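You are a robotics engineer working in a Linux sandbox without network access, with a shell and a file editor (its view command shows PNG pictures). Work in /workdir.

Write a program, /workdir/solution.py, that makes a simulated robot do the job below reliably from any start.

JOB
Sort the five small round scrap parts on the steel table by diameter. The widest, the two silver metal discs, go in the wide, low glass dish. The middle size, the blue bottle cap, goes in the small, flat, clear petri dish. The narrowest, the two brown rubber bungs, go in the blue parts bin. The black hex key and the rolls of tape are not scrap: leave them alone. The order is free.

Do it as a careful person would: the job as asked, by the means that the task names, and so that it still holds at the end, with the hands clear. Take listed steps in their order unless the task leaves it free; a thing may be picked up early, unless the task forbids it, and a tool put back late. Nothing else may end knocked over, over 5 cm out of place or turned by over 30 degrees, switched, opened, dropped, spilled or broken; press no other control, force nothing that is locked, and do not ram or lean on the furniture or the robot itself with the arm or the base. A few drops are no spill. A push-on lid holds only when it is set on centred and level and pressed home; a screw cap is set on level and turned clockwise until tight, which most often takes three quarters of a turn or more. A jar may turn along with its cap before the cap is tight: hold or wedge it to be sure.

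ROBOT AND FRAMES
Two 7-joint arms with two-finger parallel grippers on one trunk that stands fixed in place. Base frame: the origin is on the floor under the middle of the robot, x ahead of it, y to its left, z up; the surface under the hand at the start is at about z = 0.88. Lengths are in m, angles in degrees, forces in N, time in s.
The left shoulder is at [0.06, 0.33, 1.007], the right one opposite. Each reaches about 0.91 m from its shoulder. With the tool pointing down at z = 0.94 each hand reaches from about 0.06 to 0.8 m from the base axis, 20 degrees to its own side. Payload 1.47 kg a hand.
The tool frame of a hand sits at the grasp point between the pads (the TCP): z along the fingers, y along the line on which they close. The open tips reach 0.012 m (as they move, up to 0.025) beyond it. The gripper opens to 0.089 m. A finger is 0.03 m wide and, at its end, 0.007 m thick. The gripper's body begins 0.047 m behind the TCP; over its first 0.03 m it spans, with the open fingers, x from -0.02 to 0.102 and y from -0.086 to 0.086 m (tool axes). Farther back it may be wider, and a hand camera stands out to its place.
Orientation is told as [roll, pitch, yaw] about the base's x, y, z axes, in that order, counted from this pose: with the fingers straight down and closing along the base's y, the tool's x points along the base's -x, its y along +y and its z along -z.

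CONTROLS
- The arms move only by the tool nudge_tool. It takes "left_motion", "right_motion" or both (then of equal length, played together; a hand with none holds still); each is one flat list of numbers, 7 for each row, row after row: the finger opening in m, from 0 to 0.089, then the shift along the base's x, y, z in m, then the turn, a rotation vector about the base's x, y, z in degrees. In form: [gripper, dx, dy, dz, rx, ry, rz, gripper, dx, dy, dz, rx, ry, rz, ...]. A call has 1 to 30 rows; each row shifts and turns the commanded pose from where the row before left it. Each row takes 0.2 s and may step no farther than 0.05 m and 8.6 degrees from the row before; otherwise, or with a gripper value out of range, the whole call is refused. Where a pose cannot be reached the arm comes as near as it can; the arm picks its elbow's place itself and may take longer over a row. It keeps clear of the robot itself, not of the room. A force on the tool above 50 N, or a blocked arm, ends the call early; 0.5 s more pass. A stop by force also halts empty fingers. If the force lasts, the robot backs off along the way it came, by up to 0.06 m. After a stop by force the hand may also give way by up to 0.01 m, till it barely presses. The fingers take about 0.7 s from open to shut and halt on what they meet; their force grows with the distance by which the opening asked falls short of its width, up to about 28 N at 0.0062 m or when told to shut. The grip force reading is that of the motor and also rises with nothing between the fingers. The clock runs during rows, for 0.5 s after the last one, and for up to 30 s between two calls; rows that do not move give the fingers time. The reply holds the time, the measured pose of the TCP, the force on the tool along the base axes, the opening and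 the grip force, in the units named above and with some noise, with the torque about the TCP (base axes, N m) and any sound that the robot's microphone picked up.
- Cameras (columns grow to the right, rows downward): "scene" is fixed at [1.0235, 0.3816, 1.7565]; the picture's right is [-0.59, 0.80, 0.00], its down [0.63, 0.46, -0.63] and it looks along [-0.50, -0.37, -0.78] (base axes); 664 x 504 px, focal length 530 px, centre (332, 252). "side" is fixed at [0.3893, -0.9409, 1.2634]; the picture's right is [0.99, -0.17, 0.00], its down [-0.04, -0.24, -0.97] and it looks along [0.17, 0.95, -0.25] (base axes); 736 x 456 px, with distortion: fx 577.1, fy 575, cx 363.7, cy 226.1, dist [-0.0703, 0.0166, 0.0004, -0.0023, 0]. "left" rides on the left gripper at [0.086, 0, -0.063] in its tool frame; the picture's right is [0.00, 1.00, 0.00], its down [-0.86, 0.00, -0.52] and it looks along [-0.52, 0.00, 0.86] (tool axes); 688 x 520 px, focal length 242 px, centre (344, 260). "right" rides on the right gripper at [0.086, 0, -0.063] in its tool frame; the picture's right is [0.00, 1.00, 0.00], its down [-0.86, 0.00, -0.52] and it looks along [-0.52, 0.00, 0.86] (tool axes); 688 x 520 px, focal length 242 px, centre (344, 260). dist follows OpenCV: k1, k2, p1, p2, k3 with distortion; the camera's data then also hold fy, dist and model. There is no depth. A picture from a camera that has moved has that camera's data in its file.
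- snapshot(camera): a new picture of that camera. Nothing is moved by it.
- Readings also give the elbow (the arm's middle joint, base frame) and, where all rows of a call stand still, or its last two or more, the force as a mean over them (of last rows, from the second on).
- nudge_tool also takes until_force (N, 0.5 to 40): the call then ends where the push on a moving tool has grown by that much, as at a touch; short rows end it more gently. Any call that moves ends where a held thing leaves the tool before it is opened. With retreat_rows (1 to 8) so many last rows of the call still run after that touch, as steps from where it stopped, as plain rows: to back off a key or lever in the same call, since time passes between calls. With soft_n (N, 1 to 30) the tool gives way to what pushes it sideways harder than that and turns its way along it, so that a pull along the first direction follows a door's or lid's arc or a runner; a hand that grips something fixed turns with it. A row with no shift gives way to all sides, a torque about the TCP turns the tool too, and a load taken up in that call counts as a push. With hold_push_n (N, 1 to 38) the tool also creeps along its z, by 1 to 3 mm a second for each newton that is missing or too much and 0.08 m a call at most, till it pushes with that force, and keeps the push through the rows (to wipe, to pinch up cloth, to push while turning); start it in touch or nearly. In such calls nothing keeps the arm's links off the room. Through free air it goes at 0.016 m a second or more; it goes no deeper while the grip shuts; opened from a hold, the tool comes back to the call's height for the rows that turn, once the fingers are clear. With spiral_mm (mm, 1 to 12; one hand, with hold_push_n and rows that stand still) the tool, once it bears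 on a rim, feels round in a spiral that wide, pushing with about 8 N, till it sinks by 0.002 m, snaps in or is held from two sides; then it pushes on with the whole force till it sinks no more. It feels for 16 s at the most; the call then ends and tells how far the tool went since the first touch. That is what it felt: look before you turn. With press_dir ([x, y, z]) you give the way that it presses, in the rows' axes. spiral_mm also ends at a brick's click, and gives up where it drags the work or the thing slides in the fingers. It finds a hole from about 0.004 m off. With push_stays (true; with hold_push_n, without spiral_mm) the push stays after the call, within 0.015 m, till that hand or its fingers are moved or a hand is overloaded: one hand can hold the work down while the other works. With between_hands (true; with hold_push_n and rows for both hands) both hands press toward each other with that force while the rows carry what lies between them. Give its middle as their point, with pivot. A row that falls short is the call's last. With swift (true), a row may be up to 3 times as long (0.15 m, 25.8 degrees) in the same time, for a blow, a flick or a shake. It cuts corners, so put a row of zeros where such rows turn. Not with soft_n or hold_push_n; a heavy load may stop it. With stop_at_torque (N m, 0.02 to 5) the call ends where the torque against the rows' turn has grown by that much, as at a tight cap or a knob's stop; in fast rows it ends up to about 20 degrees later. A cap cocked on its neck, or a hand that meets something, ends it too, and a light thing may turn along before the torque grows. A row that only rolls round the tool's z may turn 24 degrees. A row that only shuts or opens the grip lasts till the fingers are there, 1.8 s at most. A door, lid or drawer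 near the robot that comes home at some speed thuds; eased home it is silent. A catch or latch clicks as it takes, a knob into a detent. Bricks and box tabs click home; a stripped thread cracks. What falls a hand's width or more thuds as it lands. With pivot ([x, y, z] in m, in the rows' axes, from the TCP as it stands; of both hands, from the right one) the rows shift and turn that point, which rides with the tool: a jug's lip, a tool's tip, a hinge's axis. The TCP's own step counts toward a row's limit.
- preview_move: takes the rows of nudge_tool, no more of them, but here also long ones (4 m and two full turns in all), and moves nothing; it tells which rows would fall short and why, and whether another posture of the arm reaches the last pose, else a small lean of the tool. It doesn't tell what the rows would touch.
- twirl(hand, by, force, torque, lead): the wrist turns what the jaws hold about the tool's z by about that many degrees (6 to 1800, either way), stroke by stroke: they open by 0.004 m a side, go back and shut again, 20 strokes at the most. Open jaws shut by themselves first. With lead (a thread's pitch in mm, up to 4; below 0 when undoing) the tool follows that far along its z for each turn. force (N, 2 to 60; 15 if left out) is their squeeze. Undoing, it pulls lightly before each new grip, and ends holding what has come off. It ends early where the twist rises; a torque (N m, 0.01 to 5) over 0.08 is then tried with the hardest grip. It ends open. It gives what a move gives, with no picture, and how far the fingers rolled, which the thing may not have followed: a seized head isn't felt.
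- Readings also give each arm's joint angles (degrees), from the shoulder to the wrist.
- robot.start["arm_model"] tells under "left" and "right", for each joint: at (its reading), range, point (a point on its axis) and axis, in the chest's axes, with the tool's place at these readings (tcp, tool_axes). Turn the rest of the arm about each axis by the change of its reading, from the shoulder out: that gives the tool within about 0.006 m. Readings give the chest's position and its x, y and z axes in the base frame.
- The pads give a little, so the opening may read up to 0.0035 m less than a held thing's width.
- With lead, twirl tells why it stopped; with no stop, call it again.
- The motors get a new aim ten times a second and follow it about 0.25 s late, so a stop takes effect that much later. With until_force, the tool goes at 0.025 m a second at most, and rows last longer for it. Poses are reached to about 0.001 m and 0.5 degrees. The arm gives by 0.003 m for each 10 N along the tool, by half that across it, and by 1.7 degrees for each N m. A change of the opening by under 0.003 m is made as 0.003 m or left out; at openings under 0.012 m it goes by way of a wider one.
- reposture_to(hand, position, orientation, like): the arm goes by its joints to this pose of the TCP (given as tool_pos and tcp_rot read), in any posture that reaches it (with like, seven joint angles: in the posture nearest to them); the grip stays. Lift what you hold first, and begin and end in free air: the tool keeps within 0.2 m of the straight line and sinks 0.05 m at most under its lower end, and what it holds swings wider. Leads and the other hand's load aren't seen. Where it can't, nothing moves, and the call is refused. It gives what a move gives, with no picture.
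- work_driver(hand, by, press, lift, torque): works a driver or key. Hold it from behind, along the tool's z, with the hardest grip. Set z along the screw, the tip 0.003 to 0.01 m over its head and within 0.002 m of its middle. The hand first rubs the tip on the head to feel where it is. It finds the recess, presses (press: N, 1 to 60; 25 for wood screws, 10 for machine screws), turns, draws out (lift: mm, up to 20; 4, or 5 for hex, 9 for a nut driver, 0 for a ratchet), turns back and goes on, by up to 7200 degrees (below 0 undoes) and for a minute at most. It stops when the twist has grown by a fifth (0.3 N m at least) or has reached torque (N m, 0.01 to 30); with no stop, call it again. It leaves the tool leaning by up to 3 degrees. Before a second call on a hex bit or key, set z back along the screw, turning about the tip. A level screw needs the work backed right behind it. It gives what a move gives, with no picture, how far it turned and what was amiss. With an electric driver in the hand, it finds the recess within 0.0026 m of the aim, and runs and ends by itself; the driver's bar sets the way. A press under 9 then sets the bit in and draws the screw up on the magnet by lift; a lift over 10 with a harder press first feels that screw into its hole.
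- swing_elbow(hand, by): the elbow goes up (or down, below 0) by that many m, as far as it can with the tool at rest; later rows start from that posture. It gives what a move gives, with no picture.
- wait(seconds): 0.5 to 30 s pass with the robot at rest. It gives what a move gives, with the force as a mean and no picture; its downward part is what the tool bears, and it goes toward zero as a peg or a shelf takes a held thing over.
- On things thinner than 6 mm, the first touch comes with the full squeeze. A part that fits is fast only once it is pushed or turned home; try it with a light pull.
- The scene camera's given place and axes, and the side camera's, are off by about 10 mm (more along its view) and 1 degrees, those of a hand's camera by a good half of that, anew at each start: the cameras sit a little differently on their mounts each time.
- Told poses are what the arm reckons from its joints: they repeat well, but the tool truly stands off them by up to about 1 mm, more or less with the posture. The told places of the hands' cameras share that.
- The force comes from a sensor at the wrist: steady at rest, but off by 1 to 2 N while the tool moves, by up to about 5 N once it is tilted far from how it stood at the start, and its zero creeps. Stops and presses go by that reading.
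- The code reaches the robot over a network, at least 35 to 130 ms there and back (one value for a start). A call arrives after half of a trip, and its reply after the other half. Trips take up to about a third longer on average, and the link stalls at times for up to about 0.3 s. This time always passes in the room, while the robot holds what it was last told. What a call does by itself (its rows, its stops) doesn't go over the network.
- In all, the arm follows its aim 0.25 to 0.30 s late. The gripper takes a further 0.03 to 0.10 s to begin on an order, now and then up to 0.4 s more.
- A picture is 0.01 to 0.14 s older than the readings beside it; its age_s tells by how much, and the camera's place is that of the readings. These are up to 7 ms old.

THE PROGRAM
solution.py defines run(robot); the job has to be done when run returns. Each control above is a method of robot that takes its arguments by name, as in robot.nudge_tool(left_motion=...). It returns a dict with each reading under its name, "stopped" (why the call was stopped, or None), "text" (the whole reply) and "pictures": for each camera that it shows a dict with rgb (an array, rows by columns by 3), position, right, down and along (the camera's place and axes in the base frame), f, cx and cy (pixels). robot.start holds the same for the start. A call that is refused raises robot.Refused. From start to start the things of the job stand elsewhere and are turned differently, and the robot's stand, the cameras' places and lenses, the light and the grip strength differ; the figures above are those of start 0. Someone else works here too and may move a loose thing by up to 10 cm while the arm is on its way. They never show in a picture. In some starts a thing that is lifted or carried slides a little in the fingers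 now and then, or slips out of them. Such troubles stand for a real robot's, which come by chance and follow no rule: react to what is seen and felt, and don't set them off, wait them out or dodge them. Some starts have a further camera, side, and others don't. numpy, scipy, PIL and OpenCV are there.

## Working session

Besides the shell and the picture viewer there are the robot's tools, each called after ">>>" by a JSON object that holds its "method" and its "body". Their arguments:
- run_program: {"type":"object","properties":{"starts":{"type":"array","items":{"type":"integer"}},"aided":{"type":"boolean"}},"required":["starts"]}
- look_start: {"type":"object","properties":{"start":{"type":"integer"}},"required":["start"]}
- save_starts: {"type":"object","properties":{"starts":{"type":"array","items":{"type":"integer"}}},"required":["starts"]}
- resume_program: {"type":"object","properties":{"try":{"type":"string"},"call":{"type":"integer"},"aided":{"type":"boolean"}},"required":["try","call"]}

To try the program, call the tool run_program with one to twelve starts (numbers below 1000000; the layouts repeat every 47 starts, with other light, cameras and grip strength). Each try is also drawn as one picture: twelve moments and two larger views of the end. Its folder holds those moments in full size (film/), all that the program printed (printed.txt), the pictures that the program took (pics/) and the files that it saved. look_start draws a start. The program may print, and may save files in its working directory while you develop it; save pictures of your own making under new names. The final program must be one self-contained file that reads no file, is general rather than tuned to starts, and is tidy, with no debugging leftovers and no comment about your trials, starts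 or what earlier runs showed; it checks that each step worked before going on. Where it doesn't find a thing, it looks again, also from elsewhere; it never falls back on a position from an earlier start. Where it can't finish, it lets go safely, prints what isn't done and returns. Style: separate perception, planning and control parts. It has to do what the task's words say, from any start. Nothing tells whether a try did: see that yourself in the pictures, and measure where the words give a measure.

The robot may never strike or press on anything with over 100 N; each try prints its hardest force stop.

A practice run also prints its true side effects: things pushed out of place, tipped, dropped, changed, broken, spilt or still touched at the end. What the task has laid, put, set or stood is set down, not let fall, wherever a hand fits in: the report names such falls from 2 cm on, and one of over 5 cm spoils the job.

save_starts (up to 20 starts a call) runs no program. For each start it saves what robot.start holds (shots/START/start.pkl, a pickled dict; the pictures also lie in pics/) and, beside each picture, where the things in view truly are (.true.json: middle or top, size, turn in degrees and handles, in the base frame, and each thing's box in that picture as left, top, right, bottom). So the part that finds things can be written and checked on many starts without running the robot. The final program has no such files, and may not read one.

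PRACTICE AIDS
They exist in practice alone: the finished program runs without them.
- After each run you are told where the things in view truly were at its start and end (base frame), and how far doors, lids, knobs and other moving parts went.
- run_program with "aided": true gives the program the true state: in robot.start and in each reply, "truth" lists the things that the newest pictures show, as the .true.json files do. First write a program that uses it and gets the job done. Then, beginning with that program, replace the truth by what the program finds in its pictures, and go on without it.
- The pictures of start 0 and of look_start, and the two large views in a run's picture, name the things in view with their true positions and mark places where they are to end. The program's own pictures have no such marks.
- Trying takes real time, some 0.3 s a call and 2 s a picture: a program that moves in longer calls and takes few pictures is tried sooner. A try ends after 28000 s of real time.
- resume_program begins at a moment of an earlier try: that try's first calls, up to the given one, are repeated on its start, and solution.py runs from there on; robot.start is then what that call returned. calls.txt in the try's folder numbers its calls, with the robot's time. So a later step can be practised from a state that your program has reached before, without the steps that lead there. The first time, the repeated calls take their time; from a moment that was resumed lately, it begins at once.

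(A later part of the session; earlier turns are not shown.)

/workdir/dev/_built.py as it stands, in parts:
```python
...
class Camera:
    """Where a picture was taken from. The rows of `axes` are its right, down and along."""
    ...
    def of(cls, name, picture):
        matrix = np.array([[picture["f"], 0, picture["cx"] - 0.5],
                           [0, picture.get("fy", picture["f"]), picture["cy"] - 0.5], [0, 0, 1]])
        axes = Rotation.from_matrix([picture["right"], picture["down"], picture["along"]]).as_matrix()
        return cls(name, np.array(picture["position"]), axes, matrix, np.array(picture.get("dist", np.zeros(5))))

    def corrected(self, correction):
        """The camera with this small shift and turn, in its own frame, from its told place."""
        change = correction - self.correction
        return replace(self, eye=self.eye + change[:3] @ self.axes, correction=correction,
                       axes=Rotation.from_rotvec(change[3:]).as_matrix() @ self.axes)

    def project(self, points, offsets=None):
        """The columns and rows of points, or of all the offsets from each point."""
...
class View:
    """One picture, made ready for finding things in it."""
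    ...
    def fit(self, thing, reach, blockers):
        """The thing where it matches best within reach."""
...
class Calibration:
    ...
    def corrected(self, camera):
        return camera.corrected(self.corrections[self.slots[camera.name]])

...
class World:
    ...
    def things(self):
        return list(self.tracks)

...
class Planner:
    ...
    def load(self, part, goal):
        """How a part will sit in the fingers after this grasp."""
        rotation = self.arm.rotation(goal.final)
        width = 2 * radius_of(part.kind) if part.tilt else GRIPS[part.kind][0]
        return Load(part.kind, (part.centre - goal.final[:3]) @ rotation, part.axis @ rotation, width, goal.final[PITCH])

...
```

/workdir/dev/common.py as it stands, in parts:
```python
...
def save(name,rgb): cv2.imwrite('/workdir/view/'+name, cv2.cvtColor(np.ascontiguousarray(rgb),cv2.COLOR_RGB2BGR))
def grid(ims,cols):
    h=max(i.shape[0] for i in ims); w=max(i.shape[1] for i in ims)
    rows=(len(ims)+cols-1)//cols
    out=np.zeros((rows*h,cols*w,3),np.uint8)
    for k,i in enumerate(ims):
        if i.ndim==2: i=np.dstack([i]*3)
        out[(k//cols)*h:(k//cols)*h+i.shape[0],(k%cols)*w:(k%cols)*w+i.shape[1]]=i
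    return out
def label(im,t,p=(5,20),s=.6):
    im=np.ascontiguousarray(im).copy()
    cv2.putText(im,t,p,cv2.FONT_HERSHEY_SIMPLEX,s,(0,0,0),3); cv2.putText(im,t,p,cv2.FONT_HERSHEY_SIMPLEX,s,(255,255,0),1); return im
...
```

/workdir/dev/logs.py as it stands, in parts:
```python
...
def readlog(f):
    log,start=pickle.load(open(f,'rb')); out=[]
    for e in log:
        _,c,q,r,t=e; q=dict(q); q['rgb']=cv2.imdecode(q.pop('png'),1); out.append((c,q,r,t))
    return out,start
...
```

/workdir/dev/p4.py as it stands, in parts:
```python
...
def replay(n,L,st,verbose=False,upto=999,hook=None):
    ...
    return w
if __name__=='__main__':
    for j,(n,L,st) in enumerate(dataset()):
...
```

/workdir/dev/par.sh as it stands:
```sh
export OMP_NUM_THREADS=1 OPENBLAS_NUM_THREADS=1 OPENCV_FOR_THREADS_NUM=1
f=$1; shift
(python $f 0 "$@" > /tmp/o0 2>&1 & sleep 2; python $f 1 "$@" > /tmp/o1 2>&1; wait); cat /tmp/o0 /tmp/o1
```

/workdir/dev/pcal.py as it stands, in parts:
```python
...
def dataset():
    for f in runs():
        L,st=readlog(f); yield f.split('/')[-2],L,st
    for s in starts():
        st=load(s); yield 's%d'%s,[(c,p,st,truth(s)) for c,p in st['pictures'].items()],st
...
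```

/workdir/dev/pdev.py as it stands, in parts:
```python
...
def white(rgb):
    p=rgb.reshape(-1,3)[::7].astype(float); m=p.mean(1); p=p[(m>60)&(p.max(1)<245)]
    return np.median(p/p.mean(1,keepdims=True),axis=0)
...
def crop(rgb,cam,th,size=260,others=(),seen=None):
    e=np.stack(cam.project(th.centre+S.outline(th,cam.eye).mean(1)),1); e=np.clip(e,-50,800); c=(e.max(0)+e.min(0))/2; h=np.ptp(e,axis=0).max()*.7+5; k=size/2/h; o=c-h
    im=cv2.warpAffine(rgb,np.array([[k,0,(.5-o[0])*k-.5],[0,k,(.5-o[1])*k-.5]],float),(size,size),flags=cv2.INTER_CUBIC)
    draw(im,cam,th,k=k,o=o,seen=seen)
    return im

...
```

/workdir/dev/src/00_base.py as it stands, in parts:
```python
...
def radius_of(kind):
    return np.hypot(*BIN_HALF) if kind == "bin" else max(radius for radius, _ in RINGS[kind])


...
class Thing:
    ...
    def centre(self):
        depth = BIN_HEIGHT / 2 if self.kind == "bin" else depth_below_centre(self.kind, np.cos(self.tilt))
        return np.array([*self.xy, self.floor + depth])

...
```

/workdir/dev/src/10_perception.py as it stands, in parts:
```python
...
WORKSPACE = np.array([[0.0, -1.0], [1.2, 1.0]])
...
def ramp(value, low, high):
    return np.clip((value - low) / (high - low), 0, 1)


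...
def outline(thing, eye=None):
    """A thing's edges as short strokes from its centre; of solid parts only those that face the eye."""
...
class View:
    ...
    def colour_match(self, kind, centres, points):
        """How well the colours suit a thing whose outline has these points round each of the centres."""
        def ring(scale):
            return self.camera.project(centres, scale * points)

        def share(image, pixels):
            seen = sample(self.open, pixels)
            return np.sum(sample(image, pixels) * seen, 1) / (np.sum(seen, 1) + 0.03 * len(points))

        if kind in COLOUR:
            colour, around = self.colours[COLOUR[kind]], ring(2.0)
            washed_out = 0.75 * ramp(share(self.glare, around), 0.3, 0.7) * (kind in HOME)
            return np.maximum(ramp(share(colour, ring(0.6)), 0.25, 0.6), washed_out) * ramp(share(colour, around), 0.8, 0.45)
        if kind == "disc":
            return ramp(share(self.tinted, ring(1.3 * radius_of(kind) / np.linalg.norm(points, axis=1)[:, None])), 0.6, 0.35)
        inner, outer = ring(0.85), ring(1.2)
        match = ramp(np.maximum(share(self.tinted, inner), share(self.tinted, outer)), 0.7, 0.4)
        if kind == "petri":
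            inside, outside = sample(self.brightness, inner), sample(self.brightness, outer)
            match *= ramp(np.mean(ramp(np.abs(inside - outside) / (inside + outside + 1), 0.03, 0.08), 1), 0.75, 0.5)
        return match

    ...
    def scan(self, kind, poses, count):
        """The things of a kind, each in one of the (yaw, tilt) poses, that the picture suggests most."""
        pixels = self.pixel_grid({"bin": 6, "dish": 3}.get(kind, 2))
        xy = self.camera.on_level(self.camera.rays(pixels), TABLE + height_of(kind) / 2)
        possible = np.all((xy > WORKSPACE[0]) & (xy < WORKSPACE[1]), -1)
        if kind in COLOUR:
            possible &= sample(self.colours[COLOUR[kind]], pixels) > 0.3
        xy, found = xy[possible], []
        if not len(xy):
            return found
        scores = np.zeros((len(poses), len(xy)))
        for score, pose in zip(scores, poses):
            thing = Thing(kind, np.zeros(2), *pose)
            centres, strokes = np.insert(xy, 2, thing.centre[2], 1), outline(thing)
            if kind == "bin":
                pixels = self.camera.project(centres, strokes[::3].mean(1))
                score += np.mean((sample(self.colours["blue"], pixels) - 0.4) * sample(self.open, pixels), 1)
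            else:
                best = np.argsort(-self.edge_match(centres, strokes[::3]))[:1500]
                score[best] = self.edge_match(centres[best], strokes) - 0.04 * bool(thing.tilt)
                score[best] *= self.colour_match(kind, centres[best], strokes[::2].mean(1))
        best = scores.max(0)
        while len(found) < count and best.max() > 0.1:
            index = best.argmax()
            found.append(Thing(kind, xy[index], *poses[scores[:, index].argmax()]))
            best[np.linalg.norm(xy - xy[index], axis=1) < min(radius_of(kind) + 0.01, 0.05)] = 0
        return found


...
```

```bash
cd /workdir/dev; python - <<'E'
s=open('src/10_perception.py').read()
def rep(a,b):
    global s
    assert s.count(a)==1,a
    s=s.replace(a,b)
rep('''        if kind == "disc":
            return ramp(share(self.tinted, ring(1.3 * radius_of(kind) / np.linalg.norm(points, axis=1)[:, None])), 0.6, 0.35)
''','''        if kind == "disc":
            body, points = ring(0.6), points[np.linalg.norm(points, axis=1) > 0.0245]
            return ramp(share(self.tinted, body), 0.9, 0.65) * ramp(share(self.tinted, ring(1.3)), 0.6, 0.35) if len(points) else 0
''')
rep('''        possible = np.all((xy > WORKSPACE[0]) & (xy < WORKSPACE[1]), -1)
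''','''        from_robot = np.hypot(xy[..., 0], np.maximum(np.abs(xy[..., 1]) - 0.33, 0))
        possible = np.all((xy > WORKSPACE[0]) & (xy < WORKSPACE[1]), -1) & (from_robot > 0.25) & (from_robot < 1.1)
''')
open('src/10_perception.py','w').write(s)
E
cat > p5.py <<'E'
from p4 import *
def hmap(w,n):
    h=w.clutter.heights; im=cv2.applyColorMap(np.where(h>0,40+215*np.sqrt(np.clip(h/.4,0,1)),0).astype(np.uint8),cv2.COLORMAP_TURBO)[...,::-1].copy(); im[h==0]=235
    im=cv2.resize(im,None,fx=2,fy=2,interpolation=0); px=lambda xy:((np.asarray(xy)-S.WORKSPACE[0])/.004+1)[...,::-1].astype(np.int32)
    for t in w.things:
        for p in px((t.centre+S.outline(t).mean(1))[:,:2]): cv2.circle(im,tuple(p.tolist()),1,(0,0,0),-1)
    for y in(.33,-.33): cv2.circle(im,tuple(px((.06,y)).tolist()),8,(255,0,255),-1)
    return label(im,n)
if __name__=='__main__':
    ims=[]
    for j,(n,L,st) in enumerate(dataset()):
        if n[0]=='s': break
        if j%2==int(sys.argv[1]): replay(n,L,st,upto=int(sys.argv[2]),hook=lambda n,i,w,G: i==int(sys.argv[3]) and ims.append(hmap(w,n)))
    save('c%s.png'%sys.argv[1],grid(ims,4))
E
cat > cc.py <<'E'
from common import *
save('a.png',np.vstack([cv2.imread('/workdir/view/c%d.png'%i)[...,::-1] for i in (0,1)]))
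E
time sh par.sh p5.py 999 4; python cc.py
```

```text
006_start0 t24 overview 3 2 2 4 2 | close 1 1 1 1 0 1 1 1 1 1 2 1 1 1 1 1 0 | 33:MISS bung[0.842 0.078]
007_start14 t20 overview 8 4 2 2 | close 1 2 1 1 2 2 1 1 2 1 2 1 2 1 1 2 2 | 27:TILT bung 0 28:TILT bung 0 29:TILT bung 0
008_start10 t14 overview 4 2 1 | close 1 1 0 1 1 0 1 1 1 1 1 1 0 1 0 |
008_start12 t24 overview 6 5 3 3 3 | close 1 2 1 0 0 1 1 0 1 1 1 1 2 1 0 1 1 |
008_start2 t15 overview 4 3 1 | close 0 1 1 1 0 1 1 1 1 0 2 0 1 2 1 |
008_start4 t34 overview 2 2 1 2 2 | close 1 1 1 1 0 1 1 0 0 1 1 2 1 0 1 0 1 1 0 0 1 0 1 0 0 1 1 1 1 1 1 1 1 1 | 23:UNCONF disc 40:UNCONF dish 43:UNCONF dish 46:UNCONF dish 49:UNCONF dish 52:UNCONF dish 55:UNCONF dish
008_start7 t23 overview 3 2 2 2 1 | close 0 1 1 1 1 1 1 1 0 1 1 2 1 0 2 1 1 |
008_start9 t15 overview 5 4 1 | close 1 1 1 0 0 0 0 1 0 0 1 0 1 1 1 | 23:MISS disc[ 0.466 -0.379] 23:FALSE disc[ 1.11  -0.333]
006_start6 t25 overview 10 2 2 1 2 | close 0 2 1 1 1 1 1 1 0 1 1 1 0 1 1 1 1 |
008_start1 t13 overview 10 6 3 | close 2 2 1 2 5 2 2 3 2 2 3 2 1 3 2 |
008_start11 t25 overview 9 6 2 2 2 | close 2 2 1 2 3 1 0 2 1 2 1 1 1 1 1 1 | 17:YAW -180 24:UNCONF bung 33:MISS bung[ 0.87  -0.088]
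008_start13 t18 overview 6 4 3 1 | close 1 2 0 1 1 1 1 1 0 0 1 2 1 1 1 0 |
008_start3 t24 overview 8 3 2 1 2 | close 1 1 1 1 0 1 1 0 0 1 1 1 1 1 0 2 1 | 33:MISS bung[ 0.83  -0.042]
008_start5 t14 overview 7 4 2 | close 2 2 1 1 1 1 1 2 1 1 1 2 1 1 2 |
008_start8 t26 overview 4 3 2 1 2 | close 1 2 2 2 2 2 1 1 1 2 1 1 0 0 0 | 17:UNCONF bung 28:UNCONF bung 29:MISS bung[0.917 0.005] 33:MISS bung[0.917 0.005]
real	2m53.230s
user	5m10.923s
sys	0m5.254s
```

View /workdir/view/a.png

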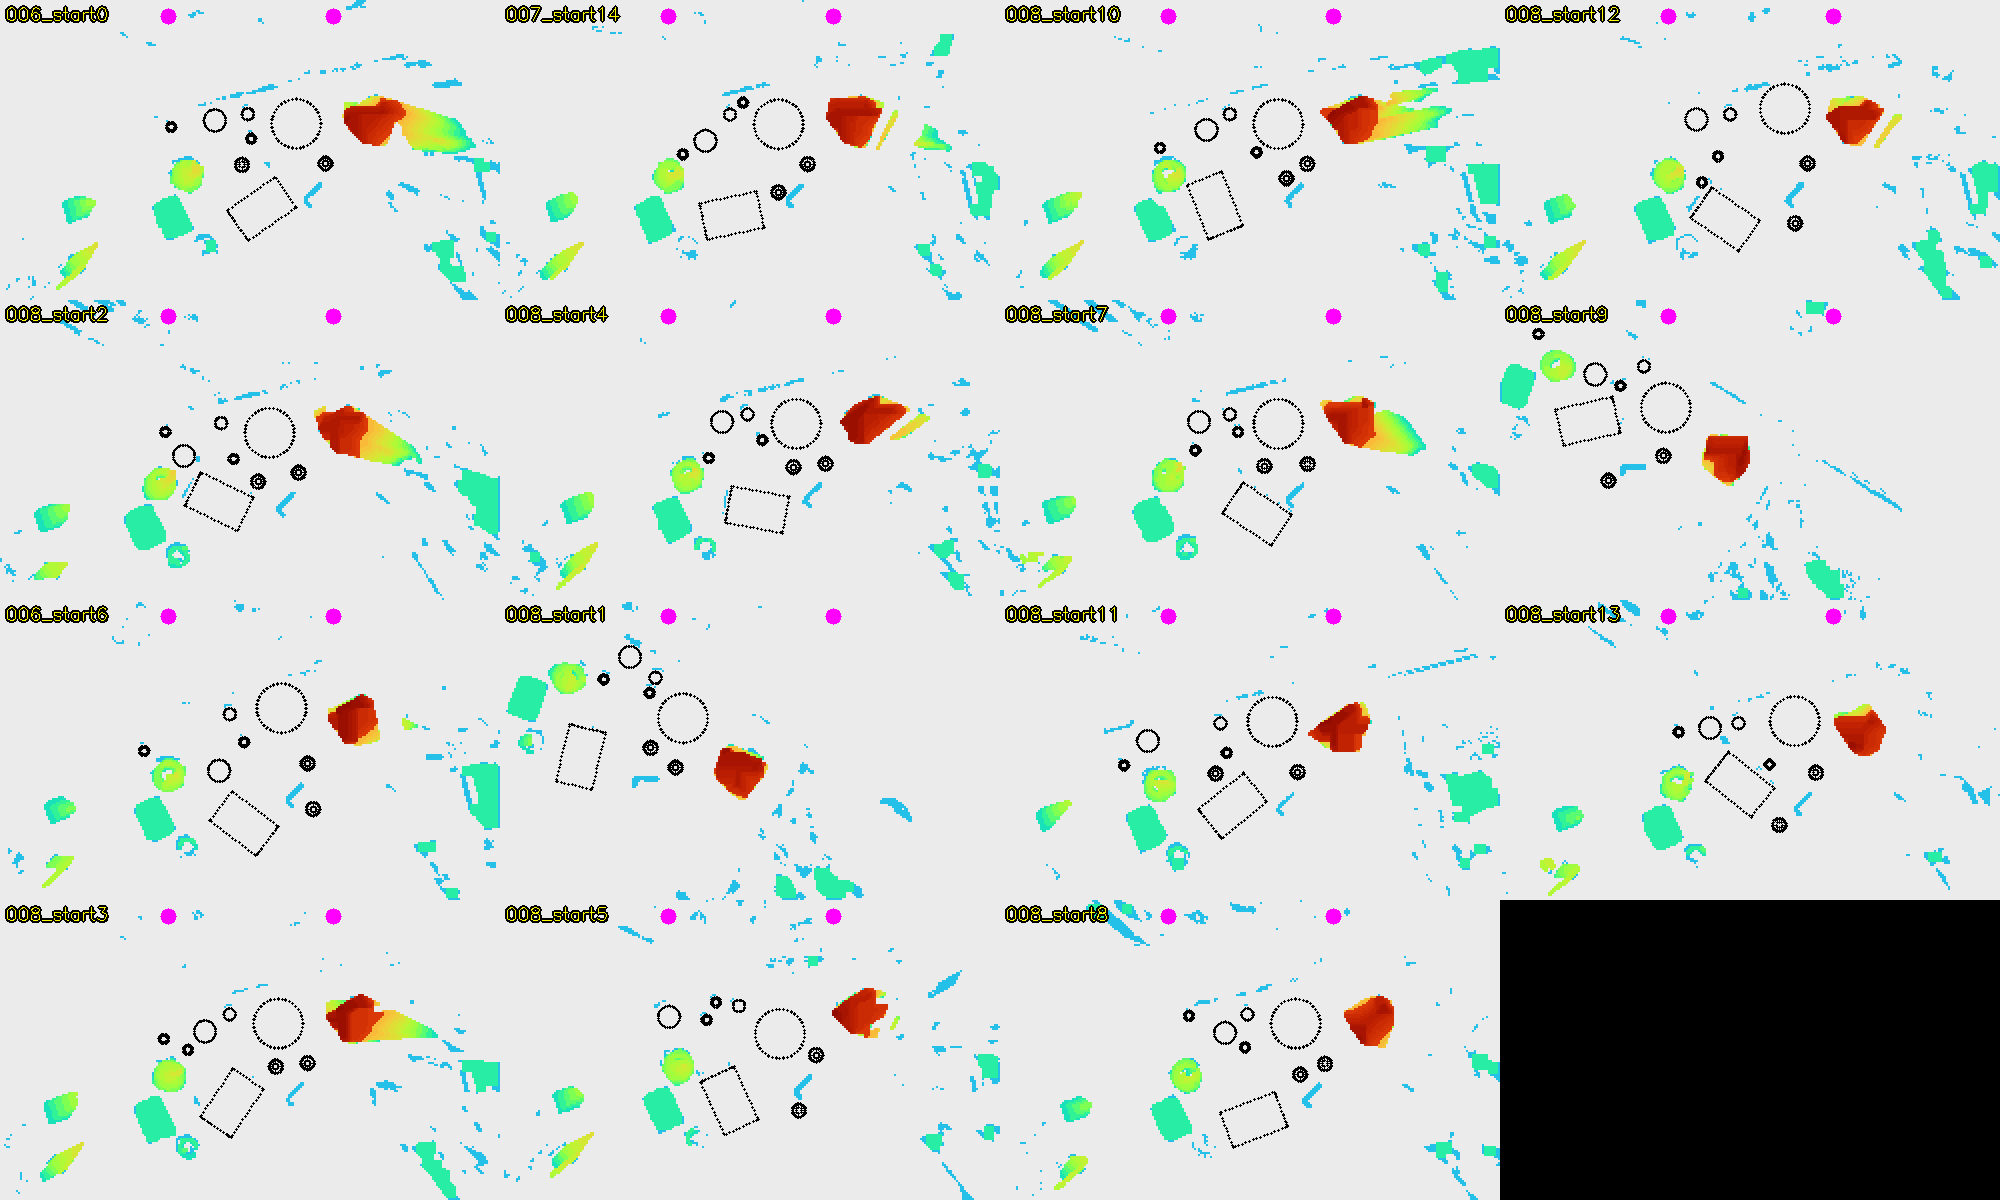

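```bash
cd /workdir/dev; cat > p6.py <<'E'
from p4 import *
C=pickle.load(open('cal.pkl','rb')); ims=[]
for n,idx in (('008_start8',(17,25,28,29,34,35)),('008_start11',(17,24,33,34,35)),('008_start3',(33,34,35)),('006_start0',(33,35,36))):
    L,st=readlog('/workdir/runs/%s/log.pkl'%n)
    for i in idx:
        c,p,r,T=L[i]; W=white([e for e in L if e[0]==c][0][1]['rgb']); cam=S.Camera.of(c,p).corrected(C[n][c]); v=S.View(cam,p['rgb'],W.astype(np.float32),body(st,r,T)); TH=things(T)
        for th in TH:
            if th.kind=='bung' and th.floor>.88 or th.kind=='bin' and (n,i)==('008_start11',17):
                s=v.fit(th,.006,[b for b in TH if b.kind=='bin' and b is not th])
                if s.share>.3:
                    u=np.round(cam.project(th.centre[None])).astype(int).ravel().clip(2,450)
                    ims.append(label(label(crop(p['rgb'],cam,s.thing,200),'%d %s m%.2f s%.1f'%(i,c[:2],s.match,s.share),s=.45),str((p['rgb'][u[1]-2:u[1]+3,u[0]-2:u[0]+3]/W).mean((0,1)).round()),(3,190),.45))
save('a.png',grid(ims,8))
E
python p6.py
```

```text
(no output)
```

View /workdir/view/a.png

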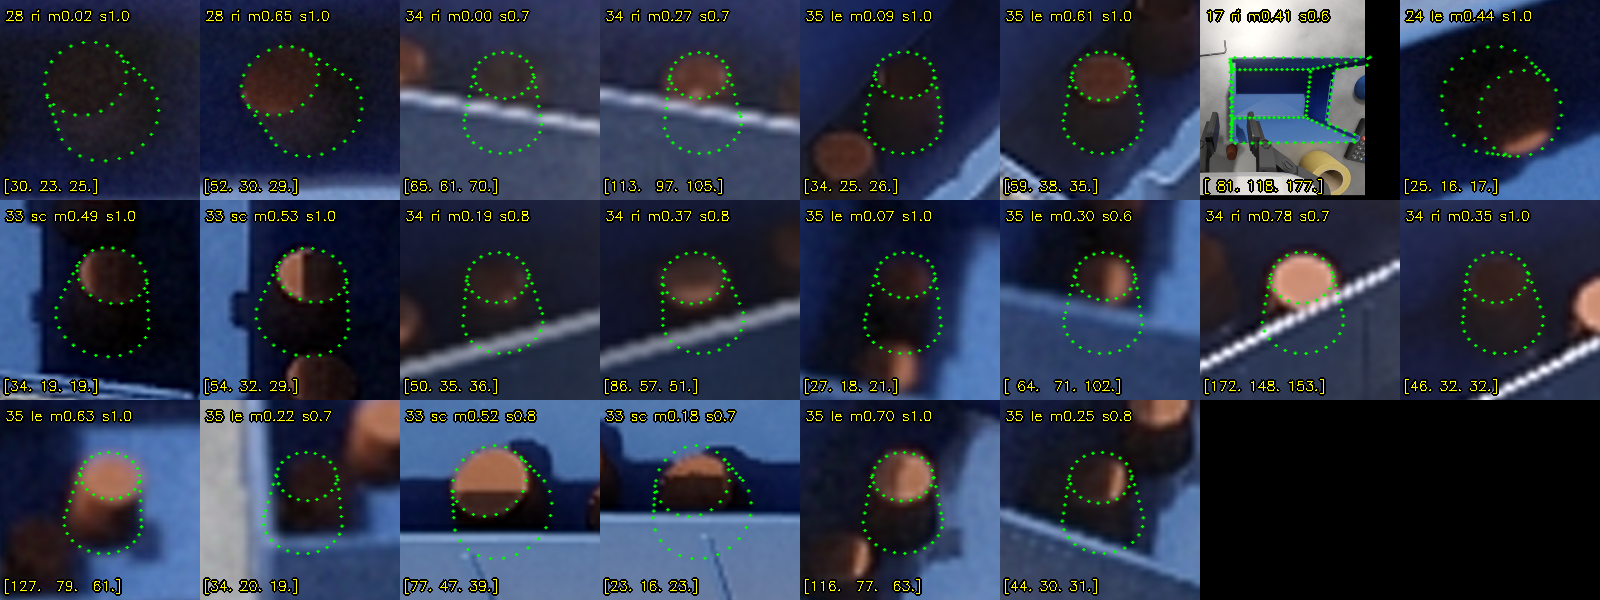

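```bash
cd /workdir/dev; ls; wc -l src/*; cat src/00_base.py
```

```text
_built.py
_truth.py
build.py
cal.pkl
cc.py
common.py
fake.py
kin.py
lay.py
logs.py
mk.py
ov.py
p1.py
p2.py
p3.py
p3r.py
p3v.py
p4.py
p5.py
p6.py
par.sh
pcal.py
pdev.py
probe_head.py
rec.py
src
stub.py
t1.py
t2.py
t3.py
tbin.py
tbin2.py
tbin3.py
tlay.py
tplan.py
   206 src/00_base.py
   568 src/10_perception.py
   655 src/20_planning.py
   463 src/30_control.py
  1892 total
"""Sorts five round scrap parts by diameter: discs to the glass dish, cap to the petri dish, bungs to the bin.

The program has three parts. Perception fits the known shapes to the pictures, keeps the cameras
calibrated and maps the clutter. Planning finds grasps, places and collision-free routes for the
whole arm. Control moves the hands, and checks every step by sight and by feel.

Lengths are in metres and angles in radians, except in the calls to the robot.
"""
import itertools
from collections import Counter
from dataclasses import dataclass, field, replace
from functools import partial

import cv2
import numpy as np
from scipy import ndimage
from scipy.optimize import least_squares
from scipy.spatial import Delaunay, cKDTree
from scipy.spatial.transform import Rotation

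# ======================================================================================
# The job, and the shapes of the things and of the robot
# ======================================================================================

TABLE = 0.88
UP = np.array([0.0, 0.0, 1.0])
SIDES = ("left", "right")
DEG = np.pi / 180

HOME = {"disc": "dish", "cap": "petri", "bung": "bin"}
COUNT = {"bin": 1, "cap": 1, "bung": 2, "dish": 1, "disc": 2, "petri": 1}

# Round things as circles (radius, height above the foot), from the foot upward.
RINGS = {
    "bung": ((0.0195, 0.0), (0.0145, 0.031)),
    "cap": ((0.0235, 0.0), (0.0235, 0.026)),
    "disc": ((0.0275, 0.0), (0.0275, 0.003), (0.024, 0.006), (0.012, 0.006), (0.012, 0.020)),
    "petri": ((0.044, 0.0), (0.044, 0.014)),
    "dish": ((0.098, 0.0), (0.100, 0.085)),
}
# The angles from the vertical at which a part's axis can come to rest.
REST_TILTS = {"bung": (0.0, 99 * DEG, np.pi), "cap": (0.0, np.pi / 2), "disc": (0.0, 132 * DEG, np.pi)}
WALL = {"petri": 0.003, "dish": 0.005, "bin": 0.005}
FLOOR = 0.004   # of the containers
BIN_HALF = np.array([0.075, 0.1175])   # the low front is at the bin's own -y
BIN_HEIGHT, BIN_LIP, BIN_POST, BIN_LEDGE = 0.125, 0.065, 0.012, 0.014


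def rotation_z(angle):
    return Rotation.from_rotvec(np.multiply.outer(angle, UP)).as_matrix()


def wrap(angle):
    return (angle + np.pi) % (2 * np.pi) - np.pi


def box_distance(points, centre, half):
    excess = np.array([np.abs(p - c) - h for p, c, h in zip(np.moveaxis(points, -1, 0), centre, half)])
    return np.sqrt(np.sum(np.maximum(excess, 0) ** 2, axis=0)) + np.minimum(excess.max(0), 0)


def chain(a, b, radius, spacing):
    """Spheres (x, y, z, radius) along a line."""
    count = int(np.linalg.norm(np.subtract(b, a)) / spacing) + 2
    return [(*point, radius) for point in np.linspace(a, b, count)]


def carry_spheres(spheres, position, rotation):
    """Spheres given in a moving frame, at each of a batch of places of that frame."""
    centres = spheres[:, :3] @ np.swapaxes(rotation, -1, -2) + position[..., None, :]
    return np.concatenate([centres, np.broadcast_to(spheres[:, 3:], centres.shape[:-1] + (1,))], -1)


def height_of(kind):
    return BIN_HEIGHT if kind == "bin" else RINGS[kind][-1][1]


def radius_of(kind):
    return np.hypot(*BIN_HALF) if kind == "bin" else max(radius for radius, _ in RINGS[kind])


def depth_below_centre(kind, axis_z):
    """How far a round thing reaches below its centre when its axis has this vertical component."""
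    across = np.sqrt(np.maximum(1 - np.square(axis_z), 0))
    return np.max([r * across - (h - height_of(kind) / 2) * axis_z for r, h in RINGS[kind]], axis=0)


@dataclass(eq=False)
class Thing:
    """A part or a container. `tilt` is the angle of its axis from the vertical, toward `yaw`."""
    kind: str
    xy: np.ndarray
    yaw: float = 0.0
    tilt: float = 0.0
    floor: float = TABLE

    @property
    def axis(self):
        return rotation_z(self.yaw) @ [np.sin(self.tilt), 0.0, np.cos(self.tilt)]

    @property
    def centre(self):
        depth = BIN_HEIGHT / 2 if self.kind == "bin" else depth_below_centre(self.kind, np.cos(self.tilt))
        return np.array([*self.xy, self.floor + depth])

    def local(self, points):
        """Points in the frame of the thing's foot, turned by its yaw."""
        return (points - [*self.xy, self.floor]) @ rotation_z(self.yaw)

    def inset(self, xy):
        """How far points lie within a container's walls, seen from above (below zero: outside)."""
        offset = (xy - self.xy) @ rotation_z(self.yaw)[:2, :2]
        if self.kind == "bin":
            return -box_distance(offset, (0, 0), BIN_HALF) - WALL["bin"]
        return radius_of(self.kind) - np.linalg.norm(offset, axis=-1) - WALL[self.kind]

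    def footprint_distance(self, xy):
        """How far points lie outside the thing, seen from above."""
        if self.kind in WALL:
            return -self.inset(xy) - WALL[self.kind]
        return np.linalg.norm(xy - self.xy, axis=-1) - radius_of(self.kind)

    def resembles(self, other):
        return (self.kind == other.kind and self.tilt == other.tilt and np.linalg.norm(self.xy - other.xy) < 0.006
                and abs(wrap(self.yaw - other.yaw)) < 10 * DEG)

    def contents(self, things):
        return [thing for thing in things if thing.kind in HOME and self.inset(thing.xy) > 0]

    def distance(self, points):
        """Distance from points to a part's body or to a container's walls."""
        p, height = self.local(points), height_of(self.kind)
        if self.kind == "bin":
            (w, l), t = BIN_HALF, WALL["bin"] / 2
            p[..., 0] = np.abs(p[..., 0])
            walls = (((w - t, 0, 0), (t, l, height)),
                     ((0, l - t, 0), (w, t, height)),
                     ((0, t - l, 0), (w, t, BIN_LIP)),
                     ((w, t - l, 0), (BIN_POST, t, height)),
                     ((0, l - BIN_LEDGE / 2, height - 0.015), (w, BIN_LEDGE / 2, 0.008)))
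            return np.min([box_distance(p, centre, half) for centre, half in walls], axis=0)
        radial, radius = np.linalg.norm(p[..., :2], axis=-1), radius_of(self.kind)
        if self.kind in WALL:
            half = WALL[self.kind] / 2
            return box_distance(np.stack([radial, p[..., 2]], -1), (radius - half, 0), (half, height))
        if self.tilt:
            return np.linalg.norm(points - self.centre, axis=-1) - np.hypot(radius, height / 2)
        return box_distance(np.stack([radial, p[..., 2]], -1), (0, 0), (radius, height))

    def contains(self, points):
        """Which points lie well inside the body or the walls."""
        inside = (points[..., 2] < self.floor + height_of(self.kind)) & (self.footprint_distance(points[..., :2]) < 0)
        inside[inside] = self.distance(points[inside]) < -0.0012
        return inside


OPEN = 0.089
FINGER_HALF_WIDTH = 0.015
CAMERA_MOUNT = np.array([0.086, 0.0, -0.063])
CAMERA_ALONG = np.array([-0.52, 0.0, 0.854])


def finger_swing(gap):
    """Angle of the fingers' parallel links from the tool's axis."""
    return np.arcsin((0.0355 - (OPEN - gap) / 2) / 0.055)


def tip_reach(gap):
    """How far the fingertips stand beyond the TCP."""
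    return 0.055 * np.cos(finger_swing(gap)) - 0.030


def hand_spheres(gap):
    """The gripper with its camera as spheres in the tool frame."""
    tip, swing = tip_reach(gap), finger_swing(gap) + 27.4 * DEG
    spheres = [(0.093, 0, -0.084, 0.021), (0, 0, -0.082, 0.027), (0, 0, -0.108, 0.032), (0, 0, -0.135, 0.037),
               (0, 0, -0.165, 0.041), *chain((0.04, 0, -0.12), (0.072, 0, -0.098), 0.009, 0.02)]
    for s in (-1, 1):
        root = (0, s * (gap / 2 + 0.012), tip - 0.047)
        knuckle = (0, s * (0.035 + 0.047 * np.sin(swing)), -0.091 + 0.047 * np.cos(swing))
        for x, back in itertools.product((-0.0105, 0, 0.0105), (0.005, 0.014, 0.024, 0.034)):
            radius = 0.005 if back < 0.02 else 0.0065
            spheres.append((x, s * (gap / 2 + radius - 0.0005), tip - back, radius))
        spheres += [(x, *root[1:], 0.012) for x in (-0.005, 0.005)]
        spheres += chain(root, knuckle, 0.010, 0.02)[1:] + chain(knuckle, (0, s * 0.035, -0.091), 0.010, 0.02)[1:-1]
        spheres += [(0, s * 0.022, -0.082, 0.027), (0, s * 0.02, -0.108, 0.032), (0, s * 0.043, -0.17, 0.014)]
        spheres += [(-0.046, s * 0.007, z, 0.014) for z in (-0.094, -0.112)]
        for x in (-1, 1):
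            spheres += chain((x * 0.011, s * 0.039, -0.058), (x * 0.023, s * 0.034, -0.14), 0.013, 0.021)
            spheres.append((x * 0.011, s * 0.014, -0.058, 0.013))
    return np.array(spheres)


# The left arm's links as capsules (joint that moves it, ends, radius), from the shoulder with all
# joints at zero. The right arm is its mirror image.
LINKS = (
    (1, (0, 0, 0), (0, -0.075, 0), 0.050), (1, (0, -0.075, 0), (0, -0.07, 0.11), 0.047),
    (1, (0, -0.07, 0.11), (0, 0, 0.11), 0.047), (1, (0, 0, 0.11), (0, 0, 0.19), 0.045),
    (2, (0, 0, 0.19), (0.0525, -0.028, 0.293), 0.045), (2, (0.0525, -0.028, 0.293), (0.0525, 0.068, 0.293), 0.044),
    (3, (0.0525, 0.068, 0.293), (-0.025, 0.06, 0.408), 0.043), (3, (-0.025, 0.06, 0.408), (-0.025, 0, 0.408), 0.045),
    (3, (0.03, 0.05, 0.33), (-0.025, 0, 0.408), 0.040), (3, (-0.025, 0, 0.408), (-0.025, 0, 0.51), 0.043),
    (4, (-0.025, 0, 0.51), (-0.025, 0.048, 0.58), 0.039), (4, (-0.025, 0.048, 0.58), (-0.025, 0.05, 0.6355), 0.041),
    (4, (-0.025, 0, 0.51), (-0.025, 0.02, 0.6355), 0.038),
    (5, (-0.025, -0.022, 0.6355), (-0.101, -0.003, 0.615), 0.042),
    (5, (-0.025, -0.022, 0.6355), (-0.101, -0.003, 0.68), 0.041), (5, (-0.101, 0, 0.615), (-0.101, 0, 0.71), 0.041),
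)
```

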